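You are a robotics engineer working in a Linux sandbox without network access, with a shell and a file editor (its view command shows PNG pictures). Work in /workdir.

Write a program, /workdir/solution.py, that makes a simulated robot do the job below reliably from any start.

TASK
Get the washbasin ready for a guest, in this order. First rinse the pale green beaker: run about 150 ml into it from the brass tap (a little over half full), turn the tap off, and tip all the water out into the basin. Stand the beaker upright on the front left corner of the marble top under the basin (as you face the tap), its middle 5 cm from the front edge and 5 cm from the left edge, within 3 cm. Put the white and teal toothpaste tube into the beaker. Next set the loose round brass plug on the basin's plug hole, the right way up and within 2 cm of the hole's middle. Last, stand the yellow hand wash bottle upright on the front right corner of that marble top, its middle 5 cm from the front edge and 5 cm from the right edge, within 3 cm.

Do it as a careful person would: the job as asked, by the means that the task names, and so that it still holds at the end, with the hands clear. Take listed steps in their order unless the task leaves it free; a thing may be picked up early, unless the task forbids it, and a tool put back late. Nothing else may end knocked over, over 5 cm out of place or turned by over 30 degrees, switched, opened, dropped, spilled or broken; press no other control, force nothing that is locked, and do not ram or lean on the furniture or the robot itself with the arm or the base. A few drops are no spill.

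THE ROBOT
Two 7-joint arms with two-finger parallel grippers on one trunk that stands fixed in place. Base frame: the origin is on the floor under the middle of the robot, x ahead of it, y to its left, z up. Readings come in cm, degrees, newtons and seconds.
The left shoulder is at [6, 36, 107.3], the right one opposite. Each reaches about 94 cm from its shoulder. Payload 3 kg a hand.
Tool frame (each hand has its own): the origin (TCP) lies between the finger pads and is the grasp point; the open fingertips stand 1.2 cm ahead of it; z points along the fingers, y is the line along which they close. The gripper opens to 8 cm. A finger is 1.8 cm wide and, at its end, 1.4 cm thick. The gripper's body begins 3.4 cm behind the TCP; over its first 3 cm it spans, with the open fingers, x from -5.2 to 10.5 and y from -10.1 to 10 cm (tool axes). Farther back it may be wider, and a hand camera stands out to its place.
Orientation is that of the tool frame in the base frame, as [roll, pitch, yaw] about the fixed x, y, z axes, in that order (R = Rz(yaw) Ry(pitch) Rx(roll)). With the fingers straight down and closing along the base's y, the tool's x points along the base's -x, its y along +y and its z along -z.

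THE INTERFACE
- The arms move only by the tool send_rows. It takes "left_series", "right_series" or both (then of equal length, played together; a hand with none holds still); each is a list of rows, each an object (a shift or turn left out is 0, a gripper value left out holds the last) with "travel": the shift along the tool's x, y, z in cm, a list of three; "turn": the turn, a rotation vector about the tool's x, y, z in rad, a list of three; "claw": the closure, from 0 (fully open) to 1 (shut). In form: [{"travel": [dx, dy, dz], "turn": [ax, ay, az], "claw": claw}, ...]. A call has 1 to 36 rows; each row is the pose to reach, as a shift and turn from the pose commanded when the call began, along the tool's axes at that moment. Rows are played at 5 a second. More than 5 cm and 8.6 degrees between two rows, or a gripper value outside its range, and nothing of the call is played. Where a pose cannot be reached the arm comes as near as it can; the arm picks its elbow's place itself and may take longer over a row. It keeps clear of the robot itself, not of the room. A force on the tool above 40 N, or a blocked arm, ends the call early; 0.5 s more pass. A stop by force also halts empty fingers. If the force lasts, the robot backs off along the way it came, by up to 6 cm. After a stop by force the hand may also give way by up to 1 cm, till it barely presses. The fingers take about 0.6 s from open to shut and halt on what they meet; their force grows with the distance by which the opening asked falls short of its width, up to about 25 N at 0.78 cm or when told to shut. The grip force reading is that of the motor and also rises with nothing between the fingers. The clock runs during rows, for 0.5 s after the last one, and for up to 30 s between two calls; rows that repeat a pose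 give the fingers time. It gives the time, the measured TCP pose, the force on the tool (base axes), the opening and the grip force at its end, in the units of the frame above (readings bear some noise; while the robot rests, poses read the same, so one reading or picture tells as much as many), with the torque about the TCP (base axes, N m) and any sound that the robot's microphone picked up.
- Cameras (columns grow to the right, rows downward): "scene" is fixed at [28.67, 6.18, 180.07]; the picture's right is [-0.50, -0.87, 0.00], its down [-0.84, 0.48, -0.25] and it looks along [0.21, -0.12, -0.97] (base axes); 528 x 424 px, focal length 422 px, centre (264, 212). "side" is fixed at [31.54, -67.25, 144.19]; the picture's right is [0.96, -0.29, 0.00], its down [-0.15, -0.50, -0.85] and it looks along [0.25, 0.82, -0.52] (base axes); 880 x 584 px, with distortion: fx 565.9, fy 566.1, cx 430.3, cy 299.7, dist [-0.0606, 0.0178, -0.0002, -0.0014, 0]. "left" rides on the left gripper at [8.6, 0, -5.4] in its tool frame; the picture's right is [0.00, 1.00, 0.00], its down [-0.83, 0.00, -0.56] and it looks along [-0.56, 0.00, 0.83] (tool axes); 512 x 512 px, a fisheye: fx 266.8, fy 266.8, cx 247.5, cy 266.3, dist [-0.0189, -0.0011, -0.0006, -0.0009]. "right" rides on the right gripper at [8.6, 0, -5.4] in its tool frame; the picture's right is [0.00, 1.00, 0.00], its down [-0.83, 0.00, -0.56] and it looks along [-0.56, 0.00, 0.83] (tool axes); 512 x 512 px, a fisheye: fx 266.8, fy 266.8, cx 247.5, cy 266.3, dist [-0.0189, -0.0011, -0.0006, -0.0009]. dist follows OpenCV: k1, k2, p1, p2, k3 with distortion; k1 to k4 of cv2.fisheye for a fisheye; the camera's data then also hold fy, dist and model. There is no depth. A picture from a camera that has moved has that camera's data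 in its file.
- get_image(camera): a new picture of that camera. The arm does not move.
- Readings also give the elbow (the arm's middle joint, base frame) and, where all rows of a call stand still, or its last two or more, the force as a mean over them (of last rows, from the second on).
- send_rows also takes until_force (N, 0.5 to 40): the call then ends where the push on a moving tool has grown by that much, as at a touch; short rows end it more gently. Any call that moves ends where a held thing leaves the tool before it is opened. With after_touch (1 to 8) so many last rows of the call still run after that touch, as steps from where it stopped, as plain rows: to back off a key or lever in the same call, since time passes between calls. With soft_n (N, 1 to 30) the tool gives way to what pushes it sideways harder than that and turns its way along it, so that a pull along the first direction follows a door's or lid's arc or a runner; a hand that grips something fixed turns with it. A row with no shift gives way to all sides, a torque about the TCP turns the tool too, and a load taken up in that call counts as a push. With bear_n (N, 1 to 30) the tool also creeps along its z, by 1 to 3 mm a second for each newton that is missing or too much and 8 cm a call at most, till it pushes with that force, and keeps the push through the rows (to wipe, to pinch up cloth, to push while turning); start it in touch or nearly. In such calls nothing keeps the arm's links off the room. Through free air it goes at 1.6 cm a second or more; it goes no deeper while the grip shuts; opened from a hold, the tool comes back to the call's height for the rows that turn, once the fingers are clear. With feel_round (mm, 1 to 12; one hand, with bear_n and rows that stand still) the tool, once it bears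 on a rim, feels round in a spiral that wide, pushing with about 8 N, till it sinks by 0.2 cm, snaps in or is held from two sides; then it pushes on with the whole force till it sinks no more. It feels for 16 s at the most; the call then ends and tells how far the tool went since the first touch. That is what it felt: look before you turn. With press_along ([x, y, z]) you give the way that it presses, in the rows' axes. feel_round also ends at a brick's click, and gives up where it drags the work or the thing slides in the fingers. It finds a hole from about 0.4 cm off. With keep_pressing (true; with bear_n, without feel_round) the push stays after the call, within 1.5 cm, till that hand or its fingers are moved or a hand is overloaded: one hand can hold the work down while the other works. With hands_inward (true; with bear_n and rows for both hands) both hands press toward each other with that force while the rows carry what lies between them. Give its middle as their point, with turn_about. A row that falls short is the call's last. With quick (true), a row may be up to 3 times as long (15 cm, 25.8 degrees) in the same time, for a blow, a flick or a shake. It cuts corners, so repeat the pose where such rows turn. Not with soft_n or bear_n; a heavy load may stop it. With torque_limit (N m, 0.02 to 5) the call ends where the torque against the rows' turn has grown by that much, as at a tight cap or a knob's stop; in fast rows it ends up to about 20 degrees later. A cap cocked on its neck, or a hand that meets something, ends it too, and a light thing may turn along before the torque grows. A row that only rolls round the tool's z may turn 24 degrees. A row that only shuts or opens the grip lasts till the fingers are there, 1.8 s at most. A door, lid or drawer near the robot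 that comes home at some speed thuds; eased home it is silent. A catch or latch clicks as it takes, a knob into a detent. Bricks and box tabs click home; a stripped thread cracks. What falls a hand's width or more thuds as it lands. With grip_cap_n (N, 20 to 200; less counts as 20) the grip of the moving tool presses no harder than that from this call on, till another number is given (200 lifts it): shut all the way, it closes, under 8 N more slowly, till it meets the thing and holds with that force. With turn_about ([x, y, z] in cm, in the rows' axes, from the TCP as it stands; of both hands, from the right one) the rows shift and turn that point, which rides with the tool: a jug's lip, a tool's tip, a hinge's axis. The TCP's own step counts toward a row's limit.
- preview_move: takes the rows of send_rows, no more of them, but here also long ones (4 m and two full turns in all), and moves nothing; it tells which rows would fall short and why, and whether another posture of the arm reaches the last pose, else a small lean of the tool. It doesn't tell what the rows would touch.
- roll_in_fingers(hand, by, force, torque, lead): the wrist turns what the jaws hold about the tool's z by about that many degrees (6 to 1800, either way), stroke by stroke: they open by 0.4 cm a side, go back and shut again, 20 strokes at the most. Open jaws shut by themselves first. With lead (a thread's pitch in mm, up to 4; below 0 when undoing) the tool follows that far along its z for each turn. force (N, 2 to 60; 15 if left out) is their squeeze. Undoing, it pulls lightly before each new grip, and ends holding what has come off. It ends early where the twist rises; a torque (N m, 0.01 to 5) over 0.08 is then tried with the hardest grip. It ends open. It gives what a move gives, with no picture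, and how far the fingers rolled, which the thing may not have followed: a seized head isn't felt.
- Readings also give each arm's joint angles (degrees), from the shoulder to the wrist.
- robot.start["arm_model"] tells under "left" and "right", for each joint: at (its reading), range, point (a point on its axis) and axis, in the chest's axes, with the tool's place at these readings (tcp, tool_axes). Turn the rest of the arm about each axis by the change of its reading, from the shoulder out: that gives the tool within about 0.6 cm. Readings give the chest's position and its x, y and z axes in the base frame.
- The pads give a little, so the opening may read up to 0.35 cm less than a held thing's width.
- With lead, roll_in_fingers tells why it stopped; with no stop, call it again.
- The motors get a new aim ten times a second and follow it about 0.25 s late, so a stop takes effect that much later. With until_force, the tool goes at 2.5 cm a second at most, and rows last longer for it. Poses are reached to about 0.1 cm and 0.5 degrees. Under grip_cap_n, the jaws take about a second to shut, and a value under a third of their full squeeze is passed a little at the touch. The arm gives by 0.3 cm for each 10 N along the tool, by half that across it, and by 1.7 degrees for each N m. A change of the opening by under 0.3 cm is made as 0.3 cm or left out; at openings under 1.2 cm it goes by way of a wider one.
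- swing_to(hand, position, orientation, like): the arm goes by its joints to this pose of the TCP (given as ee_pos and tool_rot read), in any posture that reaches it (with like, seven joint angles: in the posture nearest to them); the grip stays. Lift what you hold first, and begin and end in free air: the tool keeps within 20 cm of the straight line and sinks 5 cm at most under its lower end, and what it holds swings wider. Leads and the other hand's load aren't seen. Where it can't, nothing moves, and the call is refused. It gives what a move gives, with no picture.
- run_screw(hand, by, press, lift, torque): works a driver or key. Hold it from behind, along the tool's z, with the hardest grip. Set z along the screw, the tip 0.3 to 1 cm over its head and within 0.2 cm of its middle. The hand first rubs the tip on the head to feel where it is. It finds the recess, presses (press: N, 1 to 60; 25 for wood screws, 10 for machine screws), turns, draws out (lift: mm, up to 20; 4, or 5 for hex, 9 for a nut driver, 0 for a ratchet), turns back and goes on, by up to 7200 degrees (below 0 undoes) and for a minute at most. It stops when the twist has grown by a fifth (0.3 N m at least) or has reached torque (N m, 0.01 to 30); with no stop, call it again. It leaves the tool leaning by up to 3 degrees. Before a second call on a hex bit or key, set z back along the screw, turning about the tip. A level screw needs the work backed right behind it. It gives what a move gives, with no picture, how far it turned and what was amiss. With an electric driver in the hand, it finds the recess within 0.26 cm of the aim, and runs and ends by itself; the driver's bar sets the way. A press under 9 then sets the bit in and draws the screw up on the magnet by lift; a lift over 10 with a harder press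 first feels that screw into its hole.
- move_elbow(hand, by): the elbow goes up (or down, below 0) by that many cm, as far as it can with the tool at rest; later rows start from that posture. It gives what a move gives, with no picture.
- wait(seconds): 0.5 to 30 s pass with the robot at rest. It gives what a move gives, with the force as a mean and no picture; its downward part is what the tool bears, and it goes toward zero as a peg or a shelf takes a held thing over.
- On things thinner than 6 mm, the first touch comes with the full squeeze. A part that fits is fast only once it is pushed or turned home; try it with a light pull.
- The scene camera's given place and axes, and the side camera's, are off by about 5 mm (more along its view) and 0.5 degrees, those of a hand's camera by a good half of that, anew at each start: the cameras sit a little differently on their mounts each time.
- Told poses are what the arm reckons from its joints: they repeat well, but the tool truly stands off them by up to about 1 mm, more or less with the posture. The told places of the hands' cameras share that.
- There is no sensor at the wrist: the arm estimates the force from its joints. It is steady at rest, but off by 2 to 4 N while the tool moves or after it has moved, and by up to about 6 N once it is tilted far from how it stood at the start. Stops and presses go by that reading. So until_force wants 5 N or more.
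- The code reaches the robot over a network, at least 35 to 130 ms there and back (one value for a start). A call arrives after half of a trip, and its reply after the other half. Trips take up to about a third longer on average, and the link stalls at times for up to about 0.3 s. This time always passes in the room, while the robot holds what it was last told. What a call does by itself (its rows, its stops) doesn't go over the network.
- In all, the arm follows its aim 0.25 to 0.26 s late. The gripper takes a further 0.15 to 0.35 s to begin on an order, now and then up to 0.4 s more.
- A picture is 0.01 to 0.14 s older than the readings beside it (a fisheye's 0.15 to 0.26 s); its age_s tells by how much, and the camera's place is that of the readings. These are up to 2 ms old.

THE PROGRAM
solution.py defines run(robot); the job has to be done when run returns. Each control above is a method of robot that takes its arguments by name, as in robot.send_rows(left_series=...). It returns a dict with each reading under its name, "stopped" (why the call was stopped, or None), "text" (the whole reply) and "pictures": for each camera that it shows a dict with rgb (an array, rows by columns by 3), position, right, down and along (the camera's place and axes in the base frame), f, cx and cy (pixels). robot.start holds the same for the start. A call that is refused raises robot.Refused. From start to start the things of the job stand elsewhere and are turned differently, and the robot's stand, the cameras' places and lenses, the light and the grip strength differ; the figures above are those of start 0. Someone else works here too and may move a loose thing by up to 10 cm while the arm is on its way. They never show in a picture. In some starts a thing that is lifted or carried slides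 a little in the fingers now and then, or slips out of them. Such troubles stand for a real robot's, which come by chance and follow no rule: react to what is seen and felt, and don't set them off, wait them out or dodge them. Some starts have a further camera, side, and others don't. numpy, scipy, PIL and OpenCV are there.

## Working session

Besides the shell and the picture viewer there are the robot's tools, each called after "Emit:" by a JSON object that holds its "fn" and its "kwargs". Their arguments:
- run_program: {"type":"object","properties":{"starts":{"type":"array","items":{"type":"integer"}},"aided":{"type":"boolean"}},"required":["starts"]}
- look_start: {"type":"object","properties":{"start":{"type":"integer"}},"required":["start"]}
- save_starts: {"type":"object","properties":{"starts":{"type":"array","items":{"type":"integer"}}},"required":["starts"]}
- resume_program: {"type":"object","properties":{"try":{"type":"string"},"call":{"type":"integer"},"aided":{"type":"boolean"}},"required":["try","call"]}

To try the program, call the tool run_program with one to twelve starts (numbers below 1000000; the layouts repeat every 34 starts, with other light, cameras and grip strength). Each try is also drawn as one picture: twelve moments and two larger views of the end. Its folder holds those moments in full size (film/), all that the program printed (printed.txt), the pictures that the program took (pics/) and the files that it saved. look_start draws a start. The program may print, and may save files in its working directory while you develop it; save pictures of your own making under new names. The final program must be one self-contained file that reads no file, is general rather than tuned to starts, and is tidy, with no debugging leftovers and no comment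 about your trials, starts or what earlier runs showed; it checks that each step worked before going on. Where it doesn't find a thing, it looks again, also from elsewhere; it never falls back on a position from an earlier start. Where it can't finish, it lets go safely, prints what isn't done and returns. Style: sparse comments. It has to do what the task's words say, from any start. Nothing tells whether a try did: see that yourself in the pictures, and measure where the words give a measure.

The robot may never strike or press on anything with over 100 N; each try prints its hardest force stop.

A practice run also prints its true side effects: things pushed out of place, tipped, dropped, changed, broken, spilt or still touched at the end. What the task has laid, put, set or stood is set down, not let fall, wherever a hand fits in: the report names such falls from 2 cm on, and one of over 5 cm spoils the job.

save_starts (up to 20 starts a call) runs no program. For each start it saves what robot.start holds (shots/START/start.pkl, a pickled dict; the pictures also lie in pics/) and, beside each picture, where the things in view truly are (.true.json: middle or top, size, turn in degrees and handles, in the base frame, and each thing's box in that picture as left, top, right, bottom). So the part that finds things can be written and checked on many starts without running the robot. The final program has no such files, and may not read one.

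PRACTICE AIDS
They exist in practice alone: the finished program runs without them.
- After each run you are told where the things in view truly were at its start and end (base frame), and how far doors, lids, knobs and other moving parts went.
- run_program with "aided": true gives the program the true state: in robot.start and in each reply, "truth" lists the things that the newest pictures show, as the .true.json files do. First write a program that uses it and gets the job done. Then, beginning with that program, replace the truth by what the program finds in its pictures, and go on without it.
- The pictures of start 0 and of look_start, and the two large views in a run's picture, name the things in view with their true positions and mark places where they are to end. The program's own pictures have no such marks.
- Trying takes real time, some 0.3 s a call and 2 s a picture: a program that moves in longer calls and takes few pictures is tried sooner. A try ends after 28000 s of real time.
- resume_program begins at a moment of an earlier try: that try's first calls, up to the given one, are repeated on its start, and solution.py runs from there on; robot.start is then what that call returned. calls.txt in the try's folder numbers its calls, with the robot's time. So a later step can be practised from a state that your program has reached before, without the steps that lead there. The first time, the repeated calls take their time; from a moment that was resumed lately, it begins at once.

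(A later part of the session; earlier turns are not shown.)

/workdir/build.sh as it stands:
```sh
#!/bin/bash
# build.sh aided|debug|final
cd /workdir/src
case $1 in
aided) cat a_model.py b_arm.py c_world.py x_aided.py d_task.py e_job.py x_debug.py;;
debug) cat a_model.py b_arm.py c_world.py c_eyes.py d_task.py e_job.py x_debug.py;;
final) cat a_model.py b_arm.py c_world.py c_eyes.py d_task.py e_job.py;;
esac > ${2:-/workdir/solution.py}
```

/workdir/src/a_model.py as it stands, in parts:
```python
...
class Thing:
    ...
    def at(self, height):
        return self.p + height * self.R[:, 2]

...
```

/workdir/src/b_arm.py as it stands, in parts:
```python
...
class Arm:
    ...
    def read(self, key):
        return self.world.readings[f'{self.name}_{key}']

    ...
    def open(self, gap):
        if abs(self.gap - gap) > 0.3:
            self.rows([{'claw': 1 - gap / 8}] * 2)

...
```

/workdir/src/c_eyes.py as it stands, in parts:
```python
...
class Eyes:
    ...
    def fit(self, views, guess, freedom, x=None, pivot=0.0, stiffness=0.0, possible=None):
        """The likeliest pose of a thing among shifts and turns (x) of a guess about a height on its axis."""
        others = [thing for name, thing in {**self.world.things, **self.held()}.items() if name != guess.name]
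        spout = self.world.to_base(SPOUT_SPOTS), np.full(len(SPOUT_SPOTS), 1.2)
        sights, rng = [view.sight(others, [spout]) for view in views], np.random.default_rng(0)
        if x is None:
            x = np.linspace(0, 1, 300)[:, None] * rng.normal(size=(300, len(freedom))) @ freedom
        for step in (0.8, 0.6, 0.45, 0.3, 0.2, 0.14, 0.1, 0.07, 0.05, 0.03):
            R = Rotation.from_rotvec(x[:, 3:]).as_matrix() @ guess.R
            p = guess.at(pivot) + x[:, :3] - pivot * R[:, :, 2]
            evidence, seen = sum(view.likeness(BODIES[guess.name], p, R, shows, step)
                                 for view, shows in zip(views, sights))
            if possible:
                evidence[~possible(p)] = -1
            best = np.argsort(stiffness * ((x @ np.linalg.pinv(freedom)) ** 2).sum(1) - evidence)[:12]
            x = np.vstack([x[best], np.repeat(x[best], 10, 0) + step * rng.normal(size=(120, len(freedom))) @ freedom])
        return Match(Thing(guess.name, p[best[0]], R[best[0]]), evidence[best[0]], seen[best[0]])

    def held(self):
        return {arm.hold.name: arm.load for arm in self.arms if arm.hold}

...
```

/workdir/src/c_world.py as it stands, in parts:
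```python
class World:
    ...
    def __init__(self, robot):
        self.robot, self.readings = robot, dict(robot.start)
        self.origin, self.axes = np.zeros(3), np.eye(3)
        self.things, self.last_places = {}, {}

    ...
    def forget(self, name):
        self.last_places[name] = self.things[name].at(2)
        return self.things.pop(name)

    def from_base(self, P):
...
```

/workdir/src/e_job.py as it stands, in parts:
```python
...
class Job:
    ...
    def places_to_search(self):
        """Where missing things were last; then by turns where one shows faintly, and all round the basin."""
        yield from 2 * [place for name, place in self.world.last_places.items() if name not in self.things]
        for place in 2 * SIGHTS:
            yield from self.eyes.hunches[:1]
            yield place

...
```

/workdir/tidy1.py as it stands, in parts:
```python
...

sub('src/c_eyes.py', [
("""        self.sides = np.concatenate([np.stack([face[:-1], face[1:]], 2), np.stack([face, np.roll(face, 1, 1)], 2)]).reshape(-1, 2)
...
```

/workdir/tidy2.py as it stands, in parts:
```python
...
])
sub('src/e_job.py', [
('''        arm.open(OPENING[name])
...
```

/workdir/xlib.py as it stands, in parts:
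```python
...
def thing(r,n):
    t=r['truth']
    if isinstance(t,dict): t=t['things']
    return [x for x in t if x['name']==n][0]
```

```bash
cd /workdir && python3 - <<'E'
def sub(p,a,b):
    s=open(p).read(); assert s.count(a)==1,(p,a); open(p,'w').write(s.replace(a,b))
sub('src/c_world.py',"self.things, self.last_places = {}, {}","self.things, self.last_seen = {}, {}")
sub('src/c_world.py',"""        self.last_places[name] = self.things[name].at(2)
        return self.things.pop(name)
""","""        self.last_seen[name] = self.things.pop(name)
        return self.last_seen[name]
""")
sub('src/c_eyes.py',"""        others = [thing for name, thing in {**self.world.things, **self.held()}.items() if name != guess.name]
""","""        around = {**self.world.last_seen, **self.world.things, **self.held()}
        others = [thing for name, thing in around.items() if name != guess.name]
""")
sub('src/e_job.py',"2 * [place for name, place in self.world.last_places.items() if name not in self.things]","2 * [thing.at(2) for name, thing in self.world.last_seen.items() if name not in self.things]")
E
grep -n "last_places" src/*.py mock.py; ./build.sh debug; awk 'length>120' src/[a-e]_*.py | grep -v "^$" | wc -l
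```

```text
10
```

Emit:
{"fn": "run_program", "kwargs": {"starts": [244,184,195], "aided": true}}

```text
start 244: the program ran to its end; ended at 459 s after 211 calls; force stops 0; side effects: none; picture: runs/039_start244/film.png
truly, at the start (base frame, cm): rinsing beaker middle [31.0, 13.8, 81.0], turned 51.0 degrees; basin middle [53.7, 10.5, 83.9], turned 45.0 degrees; vanity top middle [53.5, 9.5, 76.0], turned 45.0 degrees; toothpaste tube middle [55.9, -14.9, 84.8], turned 45.0 degrees; basin plug middle [63.6, -8.5, 78.1], turned 45.0 degrees; plug hole top [53.7, 10.5, 78.7], turned 45.0 degrees; hand wash bottle middle [76.2, 6.7, 85.0], turned -39.0 degrees; temperature knob middle [59.9, 27.7, 112.2], turned to 0.0 degrees (shut -45.0, open 45.0); tap lever middle [59.2, 27.1, 107.1], turned to 0.0 degrees (shut 0.0, open 48.0)
truly, at the end (base frame, cm): rinsing beaker middle [29.7, 11.7, 81.0], turned 36.0 degrees; basin middle [53.7, 10.5, 83.9], turned 45.0 degrees; vanity top middle [53.5, 9.5, 76.0], turned 45.0 degrees; toothpaste tube middle [29.8, 11.8, 85.3], turned 46.0 degrees; basin plug middle [53.7, 10.5, 80.2], turned 16.0 degrees; plug hole top [53.7, 10.5, 78.7], turned 45.0 degrees; hand wash bottle middle [55.7, -14.3, 85.0], turned -39.0 degrees; temperature knob middle [59.9, 27.7, 112.2], turned to 0.1 degrees (shut -45.0, open 45.0); tap lever middle [59.2, 27.1, 107.1], turned to -0.0 degrees (shut 0.0, open 48.0)
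truly, parts that move: temperature knob turns from -45 (shut) to 45 (open) degrees: 0 at the start, -0.7 to 0.3 on the way, 0.1 at the end; tap lever turns from 0 (shut) to 48 (open) degrees: 0 at the start, 0 to 9.6 on the way, -0 at the end; vanity drawer slides from 0 (shut) to 300 (open) mm: 0 at the start, 0 to 0 on the way, 0 at the end

start 184: the program ran to its end; ended at 587 s after 266 calls; force stops 0; side effects: none; picture: runs/039_start184/film.png
truly, at the start (base frame, cm): rinsing beaker middle [32.7, 16.0, 81.0], turned 45.0 degrees; basin middle [53.7, 10.5, 83.9], turned 45.0 degrees; vanity top middle [53.5, 9.5, 76.0], turned 45.0 degrees; toothpaste tube middle [55.9, -14.9, 84.8], turned 45.0 degrees; basin plug middle [60.0, -8.8, 78.1], turned 37.0 degrees; plug hole top [53.7, 10.5, 78.7], turned 45.0 degrees; hand wash bottle middle [75.7, 5.6, 85.0], turned 128.0 degrees; temperature knob middle [59.9, 27.7, 112.2], turned to 0.0 degrees (shut -45.0, open 45.0); tap lever middle [59.2, 27.1, 107.1], turned to 0.0 degrees (shut 0.0, open 48.0)
truly, at the end (base frame, cm): rinsing beaker middle [29.8, 11.6, 81.0], turned 45.0 degrees; basin middle [53.7, 10.5, 83.9], turned 45.0 degrees; vanity top middle [53.5, 9.5, 76.0], turned 45.0 degrees; toothpaste tube middle [29.7, 11.4, 85.3], turned 46.0 degrees; basin plug middle [53.7, 10.5, 80.2], turned 23.0 degrees; plug hole top [53.7, 10.5, 78.7], turned 45.0 degrees; hand wash bottle middle [55.6, -14.3, 85.0], turned 128.0 degrees; temperature knob middle [59.9, 27.7, 112.2], turned to 1.0 degrees (shut -45.0, open 45.0); tap lever middle [59.1, 27.1, 107.1], turned to 0.0 degrees (shut 0.0, open 48.0)
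truly, parts that move: temperature knob turns from -45 (shut) to 45 (open) degrees: 0 at the start, 0 to 1.3 on the way, 1 at the end; tap lever turns from 0 (shut) to 48 (open) degrees: 0 at the start, 0 to 9.8 on the way, 0 at the end; vanity drawer slides from 0 (shut) to 300 (open) mm: 0 at the start, 0 to 0 on the way, 0 at the end
beaker is not where it was

start 195: the program ran to its end; ended at 469 s after 207 calls; force stops 0; side effects: none; picture: runs/039_start195/film.png
truly, at the start (base frame, cm): rinsing beaker middle [32.7, 16.0, 81.0], turned 45.0 degrees; basin middle [53.7, 10.5, 83.9], turned 45.0 degrees; vanity top middle [53.5, 9.5, 76.0], turned 45.0 degrees; toothpaste tube middle [55.9, -14.9, 84.8], turned 45.0 degrees; basin plug middle [63.6, -8.5, 78.1], turned 45.0 degrees; plug hole top [53.7, 10.5, 78.7], turned 45.0 degrees; hand wash bottle middle [72.1, 1.3, 85.0], turned 57.0 degrees; temperature knob middle [59.9, 27.7, 112.2], turned to 0.0 degrees (shut -45.0, open 45.0); tap lever middle [59.2, 27.1, 107.1], turned to 0.0 degrees (shut 0.0, open 48.0); bottle cap middle [72.1, 1.3, 93.0], turned 57.0 degrees
truly, at the end (base frame, cm): rinsing beaker middle [29.6, 11.6, 81.0], turned 60.0 degrees; basin middle [53.7, 10.5, 83.9], turned 45.0 degrees; vanity top middle [53.5, 9.5, 76.0], turned 45.0 degrees; toothpaste tube middle [29.6, 11.4, 85.3], turned 46.0 degrees; basin plug middle [53.7, 10.4, 80.2], turned 30.0 degrees; plug hole top [53.7, 10.5, 78.7], turned 45.0 degrees; hand wash bottle middle [55.7, -14.3, 85.0], turned 57.0 degrees; temperature knob middle [59.9, 27.7, 112.2], turned to 0.3 degrees (shut -45.0, open 45.0); tap lever middle [59.2, 27.1, 107.1], turned to -0.0 degrees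 (shut 0.0, open 48.0)
truly, parts that move: temperature knob turns from -45 (shut) to 45 (open) degrees: 0 at the start, -0.3 to 0.6 on the way, 0.3 at the end; tap lever turns from 0 (shut) to 48 (open) degrees: 0 at the start, 0 to 9.8 on the way, -0 at the end
```

```bash
cd /workdir && for s in 244 184 195; do echo == $s; grep -E "any|^[A-Za-z]" runs/039_start$s/log.txt | tail -n +5 | cut -c1-120; done; ./build.sh final; awk 'length>120' solution.py | wc -l; cp solution.py bak/final4.py; rm -rf bak/src8; cp -r src bak/src8; md5sum solution.py
```

```text
== 244
   any beaker 2 ev0.30 s1.12 [-16.   18.1  76.6] lean 0 err [0.1 0.2 0. ] true tilt 0
   any bottle 2 ev0.36 s0.96 [-16.2 -18.9  76.6] lean 0 err [0.1 0.  0. ] true tilt 0
   any plug 2 ev0.66 s2.00 [ 0.2  0.  78.7] lean 4 err [0.2 0.1 0. ] true tilt 0
   any tube 2 ev0.34 s1.08 [-16.7  19.9  77.2] lean 8 err [-0.3  1.   0. ] true tilt 0
== 184
Trouble: the beaker is not where it was
   any beaker 2 ev0.71 s1.69 [-17.   16.6  76.6] lean 0 err [-0.   0.1  0. ] true tilt 0
   any beaker 2 ev0.16 s0.64 [-16.2  17.9  76.6] lean 0 err [-0.1  0.2  0. ] true tilt 0
   any bottle 2 ev0.12 s0.65 [-17.2  19.9  76.6] lean 0 err [-0.9 38.8  0. ] true tilt 0
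   any plug 2 ev0.75 s1.65 [ 0.2 -0.1 78.7] lean 3 err [ 0.1 -0.1 -0. ] true tilt 0
   any tube 2 ev0.29 s0.58 [-16.5  18.1  76.6] lean 0 err [-0.2  0.5 -0.5] true tilt 0
   any beaker 3 ev0.51 s1.68 [-16.   17.9  76.6] lean 0 err [0.1 0.2 0. ] true tilt 0
   any bottle 3 ev0.57 s1.59 [-16.2 -18.6  76.6] lean 0 err [0.1 0.2 0. ] true tilt 0
   any tube 3 ev0.33 s0.94 [-14.9  17.7  77.2] lean 8 err [0.3 0.  0. ] true tilt 0
== 195
   any beaker 2 ev0.16 s0.61 [-16.   18.   76.6] lean 0 err [0.2 0.1 0. ] true tilt 0
   any bottle 2 ev0.12 s0.64 [-15.   22.   76.6] lean 0 err [ 1.2 40.8  0. ] true tilt 0
   any plug 2 ev0.78 s1.76 [ 0.2  0.2 78.7] lean 3 err [0.3 0.3 0. ] true tilt 0
   any tube 2 ev0.27 s0.58 [-16.4  18.3  76.6] lean 0 err [-0.   0.5 -0.5] true tilt 0
   any beaker 3 ev0.68 s2.11 [-16.   18.   76.6] lean 0 err [0.2 0.1 0. ] true tilt 0
   any bottle 3 ev0.48 s1.54 [-16.2 -18.7  76.6] lean 0 err [0.  0.2 0. ] true tilt 0
   any tube 3 ev0.38 s1.30 [-15.8  17.8  77.1] lean 3 err [ 0.2 -0.   0. ] true tilt 0
0
d28778a629149d1323bef898b0f31853  solution.py
```

Emit:
{"fn": "run_program", "kwargs": {"starts": [252,253,254,255,256,257,258,259,260,261,262,263]}}

```text
start 252: the program ran to its end; ended at 487 s after 216 calls; force stops 0; side effects: none; picture: runs/040_start252/film.png
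truly, at the start (base frame, cm): rinsing beaker middle [32.7, 16.1, 81.0], turned 45.0 degrees; basin middle [53.7, 10.5, 83.9], turned 45.0 degrees; vanity top middle [53.5, 9.5, 76.0], turned 45.0 degrees; toothpaste tube middle [55.9, -14.8, 84.8], turned 45.0 degrees; basin plug middle [60.0, -8.8, 78.1], turned 37.0 degrees; plug hole top [53.7, 10.5, 78.7], turned 45.0 degrees; hand wash bottle middle [75.7, 5.6, 85.0], turned 128.0 degrees; temperature knob middle [59.9, 27.8, 112.2], turned to 0.0 degrees (shut -45.0, open 45.0); tap lever middle [59.2, 27.1, 107.1], turned to 0.0 degrees (shut 0.0, open 48.0); bottle cap middle [75.7, 5.6, 93.0], turned 128.0 degrees
truly, at the end (base frame, cm): rinsing beaker middle [29.7, 11.6, 81.0], turned 58.0 degrees; basin middle [53.7, 10.5, 83.9], turned 45.0 degrees; vanity top middle [53.5, 9.5, 76.0], turned 45.0 degrees; toothpaste tube middle [29.7, 11.4, 85.3], turned 61.0 degrees; basin plug middle [53.7, 10.5, 80.2], turned 19.0 degrees; plug hole top [53.7, 10.5, 78.7], turned 45.0 degrees; hand wash bottle middle [55.7, -14.2, 85.0], turned 128.0 degrees; temperature knob middle [59.9, 27.8, 112.2], turned to 0.7 degrees (shut -45.0, open 45.0); tap lever middle [59.1, 27.1, 107.1], turned to -0.0 degrees (shut 0.0, open 48.0)
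truly, parts that move: temperature knob turns from -45 (shut) to 45 (open) degrees: 0 at the start, -0.1 to 0.7 on the way, 0.7 at the end; tap lever turns from 0 (shut) to 48 (open) degrees: 0 at the start, 0 to 9.5 on the way, -0 at the end; vanity drawer slides from 0 (shut) to 300 (open) mm: 0 at the start, 0 to 0 on the way, 0 at the end

start 253: the program ran to its end; ended at 469 s after 197 calls; force stops 0; side effects: none; picture: runs/040_start253/film.png
truly, at the start (base frame, cm): rinsing beaker middle [42.5, 19.9, 81.0], turned -75.0 degrees; basin middle [60.4, 4.4, 83.9], turned 0.0 degrees; vanity top middle [59.6, 3.9, 76.0], turned 0.0 degrees; toothpaste tube middle [44.0, -15.0, 84.8], turned 0.0 degrees; basin plug middle [54.0, -16.0, 78.1], turned 0.0 degrees; plug hole top [60.4, 4.4, 78.7], turned 0.0 degrees; hand wash bottle middle [77.4, -15.8, 85.0], turned -88.0 degrees; temperature knob middle [77.0, 12.3, 112.2], turned to 0.0 degrees (shut -45.0, open 45.0); tap lever middle [76.0, 12.3, 107.1], turned to 0.0 degrees (shut 0.0, open 48.0); bottle cap middle [77.4, -15.8, 93.0], turned -88.0 degrees
truly, at the end (base frame, cm): rinsing beaker middle [44.1, 22.1, 81.0], turned -75.0 degrees; basin middle [60.4, 4.4, 83.9], turned 0.0 degrees; vanity top middle [59.6, 3.9, 76.0], turned 0.0 degrees; toothpaste tube middle [44.1, 22.0, 85.3], turned 1.0 degrees; basin plug middle [60.4, 4.4, 80.2], turned -30.0 degrees; plug hole top [60.4, 4.4, 78.7], turned 0.0 degrees; hand wash bottle middle [44.3, -14.4, 85.0], turned -88.0 degrees
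truly, parts that move: temperature knob turns from -45 (shut) to 45 (open) degrees: 0 at the start, -0.4 to 0.9 on the way, 0.9 at the end; tap lever turns from 0 (shut) to 48 (open) degrees: 0 at the start, 0 to 9.8 on the way, -0 at the end; vanity drawer slides from 0 (shut) to 300 (open) mm: 0 at the start, 0 to 0 on the way, 0 at the end

start 254: the program ran to its end; ended at 498 s after 224 calls; force stops 0; side effects: none; picture: runs/040_start254/film.png
truly, at the start (base frame, cm): rinsing beaker middle [39.8, 30.2, 81.0], turned 45.0 degrees; basin middle [60.8, 24.6, 83.9], turned 45.0 degrees; vanity top middle [60.6, 23.6, 76.0], turned 45.0 degrees; toothpaste tube middle [62.9, -0.7, 84.8], turned 45.0 degrees; basin plug middle [70.7, 5.6, 78.1], turned 45.0 degrees; plug hole top [60.8, 24.6, 78.7], turned 45.0 degrees; hand wash bottle middle [82.5, 19.9, 85.0], turned -125.0 degrees; temperature knob middle [66.9, 41.9, 112.2], turned to 0.0 degrees (shut -45.0, open 45.0); tap lever middle [66.3, 41.2, 107.1], turned to 0.0 degrees (shut 0.0, open 48.0)
truly, at the end (base frame, cm): rinsing beaker middle [37.0, 25.9, 81.0], turned 46.0 degrees; basin middle [60.8, 24.6, 83.9], turned 45.0 degrees; vanity top middle [60.6, 23.6, 76.0], turned 45.0 degrees; toothpaste tube middle [36.9, 25.9, 85.3], turned 75.0 degrees; basin plug middle [60.9, 24.6, 80.2], turned 45.0 degrees; plug hole top [60.8, 24.6, 78.7], turned 45.0 degrees; hand wash bottle middle [62.8, -0.3, 85.0], turned -125.0 degrees; eucalyptus bunch middle [10.3, 81.0, 57.9], turned 45.0 degrees; tap lever middle [66.2, 41.2, 107.1], turned to -0.0 degrees (shut 0.0, open 48.0)
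truly, parts that move: temperature knob turns from -45 (shut) to 45 (open) degrees: 0 at the start, -0.5 to 0.5 on the way, 0.5 at the end; tap lever turns from 0 (shut) to 48 (open) degrees: 0 at the start, 0 to 10.2 on the way, -0 at the end; vanity drawer slides from 0 (shut) to 300 (open) mm: 0 at the start, 0 to 0 on the way, 0 at the end

start 255: the program ran to its end; ended at 467 s after 211 calls; force stops 0; side effects: none; picture: runs/040_start255/film.png
truly, at the start (base frame, cm): rinsing beaker middle [42.2, 21.3, 81.0], turned -89.0 degrees; basin middle [60.4, 4.4, 83.9], turned 0.0 degrees; vanity top middle [59.6, 3.9, 76.0], turned 0.0 degrees; toothpaste tube middle [44.0, -15.0, 84.8], turned 0.0 degrees; basin plug middle [54.0, -16.0, 78.1], turned 0.0 degrees; plug hole top [60.4, 4.4, 78.7], turned 0.0 degrees; hand wash bottle middle [63.8, -16.3, 85.0], turned 80.0 degrees; temperature knob middle [77.0, 12.3, 112.2], turned to 0.0 degrees (shut -45.0, open 45.0); tap lever middle [76.0, 12.3, 107.1], turned to 0.0 degrees (shut 0.0, open 48.0); bottle cap middle [63.8, -16.3, 93.0], turned 80.0 degrees
truly, at the end (base frame, cm): rinsing beaker middle [44.0, 22.2, 81.0], turned -89.0 degrees; basin middle [60.4, 4.4, 83.9], turned 0.0 degrees; vanity top middle [59.6, 3.9, 76.0], turned 0.0 degrees; toothpaste tube middle [44.3, 22.2, 85.3], turned 0.0 degrees; basin plug middle [60.4, 4.4, 80.2], turned -12.0 degrees; plug hole top [60.4, 4.4, 78.7], turned 0.0 degrees; hand wash bottle middle [44.3, -14.4, 85.0], turned 80.0 degrees
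truly, parts that move: temperature knob turns from -45 (shut) to 45 (open) degrees: 0 at the start, -0.6 to 0.5 on the way, 0.5 at the end; tap lever turns from 0 (shut) to 48 (open) degrees: 0 at the start, 0 to 9.9 on the way, -0 at the end; vanity drawer slides from 0 (shut) to 300 (open) mm: 0 at the start, 0 to 0 on the way, 0 at the end

start 256: the program ran to its end; ended at 437 s after 199 calls; force stops 0; side effects: none; picture: runs/040_start256/film.png
truly, at the start (base frame, cm): rinsing beaker middle [59.5, 23.2, 81.0], turned 0.0 degrees; basin middle [70.4, 4.4, 83.9], turned 0.0 degrees; vanity top middle [69.6, 3.9, 76.0], turned 0.0 degrees; toothpaste tube middle [54.0, -15.0, 84.8], turned 0.0 degrees; basin plug middle [51.6, -8.3, 78.1], turned 180.0 degrees; plug hole top [70.4, 4.4, 78.7], turned 0.0 degrees; hand wash bottle middle [79.2, -17.0, 85.0], turned -176.0 degrees; temperature knob middle [87.0, 12.3, 112.2], turned to 0.0 degrees (shut -45.0, open 45.0); tap lever middle [86.0, 12.3, 107.1], turned to 0.0 degrees (shut 0.0, open 48.0); bottle cap middle [79.2, -17.0, 93.0], turned -176.0 degrees
truly, at the end (base frame, cm): rinsing beaker middle [54.3, 22.2, 81.0], turned 16.0 degrees; basin middle [70.4, 4.4, 83.9], turned 0.0 degrees; vanity top middle [69.6, 3.9, 76.0], turned 0.0 degrees; toothpaste tube middle [54.3, 22.1, 85.3], turned 0.0 degrees; basin plug middle [70.4, 4.3, 80.2], turned 178.0 degrees; plug hole top [70.4, 4.4, 78.7], turned 0.0 degrees; hand wash bottle middle [54.2, -14.5, 85.0], turned -176.0 degrees; bottle cap middle [54.2, -14.5, 93.0], turned -176.0 degrees
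truly, parts that move: temperature knob turns from -45 (shut) to 45 (open) degrees: 0 at the start, -0.5 to 0.4 on the way, 0.4 at the end; tap lever turns from 0 (shut) to 48 (open) degrees: 0 at the start, 0 to 10.2 on the way, -0 at the end; vanity drawer slides from 0 (shut) to 300 (open) mm: 0 at the start, 0 to 0 on the way, 0 at the end

start 257: the program ran to its end; ended at 451 s after 199 calls; force stops 0; side effects: none; picture: runs/040_start257/film.png
truly, at the start (base frame, cm): rinsing beaker middle [45.7, 22.5, 81.0], turned 77.0 degrees; basin middle [60.4, 4.4, 83.9], turned 0.0 degrees; vanity top middle [59.6, 3.9, 76.0], turned 0.0 degrees; toothpaste tube middle [44.0, -15.0, 84.8], turned 0.0 degrees; basin plug middle [54.0, -16.0, 78.1], turned 0.0 degrees; plug hole top [60.4, 4.4, 78.7], turned 0.0 degrees; hand wash bottle middle [66.7, -16.3, 85.0], turned -174.0 degrees; bottle cap middle [66.7, -16.3, 93.0], turned -174.0 degrees; temperature knob middle [77.0, 12.3, 112.2], turned to 0.0 degrees (shut -45.0, open 45.0); tap lever middle [76.0, 12.3, 107.1], turned to 0.0 degrees (shut 0.0, open 48.0)
truly, at the end (base frame, cm): rinsing beaker middle [44.2, 22.2, 81.0], turned 76.0 degrees; basin middle [60.4, 4.4, 83.9], turned 0.0 degrees; vanity top middle [59.6, 3.9, 76.0], turned 0.0 degrees; toothpaste tube middle [44.2, 22.1, 85.3], turned 1.0 degrees; basin plug middle [60.4, 4.4, 80.2], turned 15.0 degrees; plug hole top [60.4, 4.4, 78.7], turned 0.0 degrees; hand wash bottle middle [44.4, -14.5, 85.0], turned -174.0 degrees
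truly, parts that move: temperature knob turns from -45 (shut) to 45 (open) degrees: 0 at the start, 0 to 1.6 on the way, 1.6 at the end; tap lever turns from 0 (shut) to 48 (open) degrees: 0 at the start, 0 to 10 on the way, 0 at the end; vanity drawer slides from 0 (shut) to 300 (open) mm: 0 at the start, 0 to 0 on the way, 0 at the end

start 258: the program ran to its end; ended at 479 s after 218 calls; force stops 0; side effects: none; picture: runs/040_start258/film.png
truly, at the start (base frame, cm): rinsing beaker middle [38.1, 17.1, 81.0], turned 19.0 degrees; basin middle [55.4, -0.6, 83.9], turned 0.0 degrees; vanity top middle [54.6, -1.1, 76.0], turned 0.0 degrees; toothpaste tube middle [39.0, -20.0, 84.8], turned 0.0 degrees; basin plug middle [46.4, -18.8, 78.1], turned -96.0 degrees; plug hole top [55.4, -0.6, 78.7], turned 0.0 degrees; hand wash bottle middle [68.6, -19.1, 85.0], turned -84.0 degrees; temperature knob middle [72.0, 7.3, 112.2], turned to 0.0 degrees (shut -45.0, open 45.0); tap lever middle [71.0, 7.3, 107.1], turned to 0.0 degrees (shut 0.0, open 48.0); bottle cap middle [68.6, -19.1, 93.0], turned -84.0 degrees
truly, at the end (base frame, cm): rinsing beaker middle [39.1, 17.4, 81.0], turned 19.0 degrees; basin middle [55.4, -0.6, 83.9], turned 0.0 degrees; vanity top middle [54.6, -1.1, 76.0], turned 0.0 degrees; toothpaste tube middle [39.4, 17.4, 85.3], turned 16.0 degrees; basin plug middle [55.4, -0.6, 80.2], turned -111.0 degrees; plug hole top [55.4, -0.6, 78.7], turned 0.0 degrees; hand wash bottle middle [39.4, -19.4, 85.0], turned -129.0 degrees
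truly, parts that move: temperature knob turns from -45 (shut) to 45 (open) degrees: 0 at the start, -0.3 to 0.8 on the way, 0.8 at the end; tap lever turns from 0 (shut) to 48 (open) degrees: 0 at the start, 0 to 9.8 on the way, -0 at the end; vanity drawer slides from 0 (shut) to 300 (open) mm: 0 at the start, 0 to 0 on the way, 0 at the end

start 259: the program ran to its end; ended at 493 s after 222 calls; force stops 0; side effects: none; picture: runs/040_start259/film.png
truly, at the start (base frame, cm): rinsing beaker middle [49.5, 23.2, 81.0], turned 0.0 degrees; basin middle [60.4, 4.4, 83.9], turned 0.0 degrees; vanity top middle [59.6, 3.9, 76.0], turned 0.0 degrees; toothpaste tube middle [44.0, -15.0, 84.8], turned 0.0 degrees; basin plug middle [54.0, -16.0, 78.1], turned 0.0 degrees; plug hole top [60.4, 4.4, 78.7], turned 0.0 degrees; hand wash bottle middle [67.2, -14.8, 85.0], turned 91.0 degrees; temperature knob middle [77.0, 12.3, 112.2], turned to 0.0 degrees (shut -45.0, open 45.0); tap lever middle [76.0, 12.3, 107.1], turned to 0.0 degrees (shut 0.0, open 48.0); bottle cap middle [67.2, -14.8, 93.0], turned 91.0 degrees
truly, at the end (base frame, cm): rinsing beaker middle [44.1, 22.1, 81.0], turned 1.0 degrees; basin middle [60.4, 4.4, 83.9], turned 0.0 degrees; vanity top middle [59.6, 3.9, 76.0], turned 0.0 degrees; toothpaste tube middle [44.1, 22.1, 85.3], turned -1.0 degrees; basin plug middle [60.4, 4.3, 80.2], turned -46.0 degrees; plug hole top [60.4, 4.4, 78.7], turned 0.0 degrees; hand wash bottle middle [44.4, -14.6, 85.0], turned 121.0 degrees
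truly, parts that move: temperature knob turns from -45 (shut) to 45 (open) degrees: 0 at the start, -0.2 to 1 on the way, 1 at the end; tap lever turns from 0 (shut) to 48 (open) degrees: 0 at the start, 0 to 10 on the way, -0 at the end; vanity drawer slides from 0 (shut) to 300 (open) mm: 0 at the start, 0 to 0 on the way, 0 at the end

start 260: the program ran to its end; ended at 446 s after 200 calls; force stops 0; side effects: none; picture: runs/040_start260/film.png
truly, at the start (base frame, cm): rinsing beaker middle [42.5, 23.1, 81.0], turned -24.0 degrees; basin middle [60.4, 4.4, 83.9], turned 0.0 degrees; vanity top middle [59.6, 3.9, 76.0], turned 0.0 degrees; toothpaste tube middle [44.0, -15.0, 84.8], turned 0.0 degrees; basin plug middle [54.0, -16.0, 78.1], turned 0.0 degrees; plug hole top [60.4, 4.4, 78.7], turned 0.0 degrees; hand wash bottle middle [69.9, -16.5, 85.0], turned -8.0 degrees; temperature knob middle [77.0, 12.3, 112.2], turned to 0.0 degrees (shut -45.0, open 45.0); tap lever middle [76.0, 12.3, 107.1], turned to 0.0 degrees (shut 0.0, open 48.0); bottle cap middle [69.9, -16.5, 93.0], turned -8.0 degrees
truly, at the end (base frame, cm): rinsing beaker middle [43.9, 22.2, 81.0], turned -21.0 degrees; basin middle [60.4, 4.4, 83.9], turned 0.0 degrees; vanity top middle [59.6, 3.9, 76.0], turned 0.0 degrees; toothpaste tube middle [43.8, 22.1, 85.3], turned 0.0 degrees; basin plug middle [60.4, 4.4, 80.2], turned -30.0 degrees; plug hole top [60.4, 4.4, 78.7], turned 0.0 degrees; hand wash bottle middle [44.3, -14.3, 85.0], turned -8.0 degrees
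truly, parts that move: temperature knob turns from -45 (shut) to 45 (open) degrees: 0 at the start, -0.4 to 1 on the way, 1 at the end; tap lever turns from 0 (shut) to 48 (open) degrees: 0 at the start, 0 to 10 on the way, -0 at the end; vanity drawer slides from 0 (shut) to 300 (open) mm: 0 at the start, 0 to 0 on the way, 0 at the end

start 261: the program ran to its end; ended at 433 s after 197 calls; force stops 0; side effects: none; picture: runs/040_start261/film.png
truly, at the start (base frame, cm): rinsing beaker middle [46.1, 12.4, 81.0], turned 104.0 degrees; basin middle [60.4, -5.6, 83.9], turned 0.0 degrees; vanity top middle [59.6, -6.1, 76.0], turned 0.0 degrees; toothpaste tube middle [44.0, -25.0, 84.8], turned 0.0 degrees; basin plug middle [55.0, -27.3, 78.1], turned 92.0 degrees; plug hole top [60.4, -5.6, 78.7], turned 0.0 degrees; hand wash bottle middle [77.3, -24.1, 85.0], turned -98.0 degrees; temperature knob middle [77.0, 2.3, 112.2], turned to 0.0 degrees (shut -45.0, open 45.0); tap lever middle [76.0, 2.3, 107.1], turned to 0.0 degrees (shut 0.0, open 48.0); bottle cap middle [77.3, -24.1, 93.0], turned -98.0 degrees
truly, at the end (base frame, cm): rinsing beaker middle [44.3, 12.3, 81.0], turned 119.0 degrees; basin middle [60.4, -5.6, 83.9], turned 0.0 degrees; vanity top middle [59.6, -6.1, 76.0], turned 0.0 degrees; toothpaste tube middle [44.2, 12.2, 85.3], turned 0.0 degrees; basin plug middle [60.4, -5.6, 80.2], turned 77.0 degrees; plug hole top [60.4, -5.6, 78.7], turned 0.0 degrees; hand wash bottle middle [44.3, -24.4, 85.0], turned -23.0 degrees; bar of soap middle [23.1, -87.0, 79.0], turned -90.0 degrees; soap dish middle [23.1, -87.0, 77.8], turned -90.0 degrees
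truly, parts that move: temperature knob turns from -45 (shut) to 45 (open) degrees: 0 at the start, 0 to 1.2 on the way, 1.2 at the end; tap lever turns from 0 (shut) to 48 (open) degrees: 0 at the start, 0 to 9.5 on the way, -0 at the end; vanity drawer slides from 0 (shut) to 300 (open) mm: 0 at the start, 0 to 0 on the way, 0 at the end

start 262: the program ran to its end; ended at 498 s after 225 calls; force stops 0; side effects: none; picture: runs/040_start262/film.png
truly, at the start (base frame, cm): rinsing beaker middle [53.5, 24.1, 81.0], turned 175.0 degrees; basin middle [60.4, 4.4, 83.9], turned 0.0 degrees; vanity top middle [59.6, 3.9, 76.0], turned 0.0 degrees; toothpaste tube middle [43.3, -15.1, 84.8], turned -158.0 degrees; basin plug middle [54.0, -16.0, 78.1], turned 0.0 degrees; plug hole top [60.4, 4.4, 78.7], turned 0.0 degrees; hand wash bottle middle [70.9, -16.1, 85.0], turned 85.0 degrees; bottle cap middle [70.9, -16.1, 93.0], turned 85.0 degrees; temperature knob middle [77.0, 12.3, 112.2], turned to 0.0 degrees (shut -45.0, open 45.0); tap lever middle [76.0, 12.3, 107.1], turned to 0.0 degrees (shut 0.0, open 48.0)
truly, at the end (base frame, cm): rinsing beaker middle [44.1, 22.4, 81.0], turned 169.0 degrees; basin middle [60.4, 4.4, 83.9], turned 0.0 degrees; vanity top middle [59.6, 3.9, 76.0], turned 0.0 degrees; toothpaste tube middle [44.0, 22.3, 85.3], turned -161.0 degrees; basin plug middle [60.4, 4.4, 80.2], turned -29.0 degrees; plug hole top [60.4, 4.4, 78.7], turned 0.0 degrees; hand wash bottle middle [44.1, -14.5, 85.0], turned 85.0 degrees
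truly, parts that move: temperature knob turns from -45 (shut) to 45 (open) degrees: 0 at the start, -0.8 to 0.5 on the way, 0.5 at the end; tap lever turns from 0 (shut) to 48 (open) degrees: 0 at the start, 0 to 10.2 on the way, -0 at the end; vanity drawer slides from 0 (shut) to 300 (open) mm: 0 at the start, 0 to 0 on the way, 0 at the end

start 263: the program ran to its end; ended at 515 s after 214 calls; force stops 0; side effects: none; picture: runs/040_start263/film.png
truly, at the start (base frame, cm): rinsing beaker middle [32.7, 16.0, 81.0], turned 45.0 degrees; basin middle [53.7, 10.5, 83.9], turned 45.0 degrees; vanity top middle [53.5, 9.5, 76.0], turned 45.0 degrees; toothpaste tube middle [55.9, -14.9, 84.8], turned 45.0 degrees; basin plug middle [63.6, -8.5, 78.1], turned 45.0 degrees; plug hole top [53.7, 10.5, 78.7], turned 45.0 degrees; hand wash bottle middle [72.1, 1.3, 85.0], turned 57.0 degrees; temperature knob middle [59.9, 27.7, 112.2], turned to 0.0 degrees (shut -45.0, open 45.0); tap lever middle [59.2, 27.1, 107.1], turned to 0.0 degrees (shut 0.0, open 48.0); bottle cap middle [72.1, 1.3, 93.0], turned 57.0 degrees
truly, at the end (base frame, cm): rinsing beaker middle [29.6, 11.5, 81.0], turned 59.0 degrees; basin middle [53.7, 10.5, 83.9], turned 45.0 degrees; vanity top middle [53.5, 9.5, 76.0], turned 45.0 degrees; toothpaste tube middle [29.6, 11.4, 85.3], turned 60.0 degrees; basin plug middle [53.8, 10.4, 80.2], turned 42.0 degrees; plug hole top [53.7, 10.5, 78.7], turned 45.0 degrees; hand wash bottle middle [55.7, -14.3, 85.0], turned 57.0 degrees; temperature knob middle [59.9, 27.7, 112.2], turned to 1.5 degrees (shut -45.0, open 45.0); tap lever middle [59.1, 27.2, 107.1], turned to 0.0 degrees (shut 0.0, open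 48.0)
truly, parts that move: temperature knob turns from -45 (shut) to 45 (open) degrees: 0 at the start, 0 to 1.5 on the way, 1.5 at the end; tap lever turns from 0 (shut) to 48 (open) degrees: 0 at the start, 0 to 9.4 on the way, 0 at the end; vanity drawer slides from 0 (shut) to 300 (open) mm: 0 at the start, 0 to 0 on the way, 0 at the end
Trouble: the plug is not where it was
```

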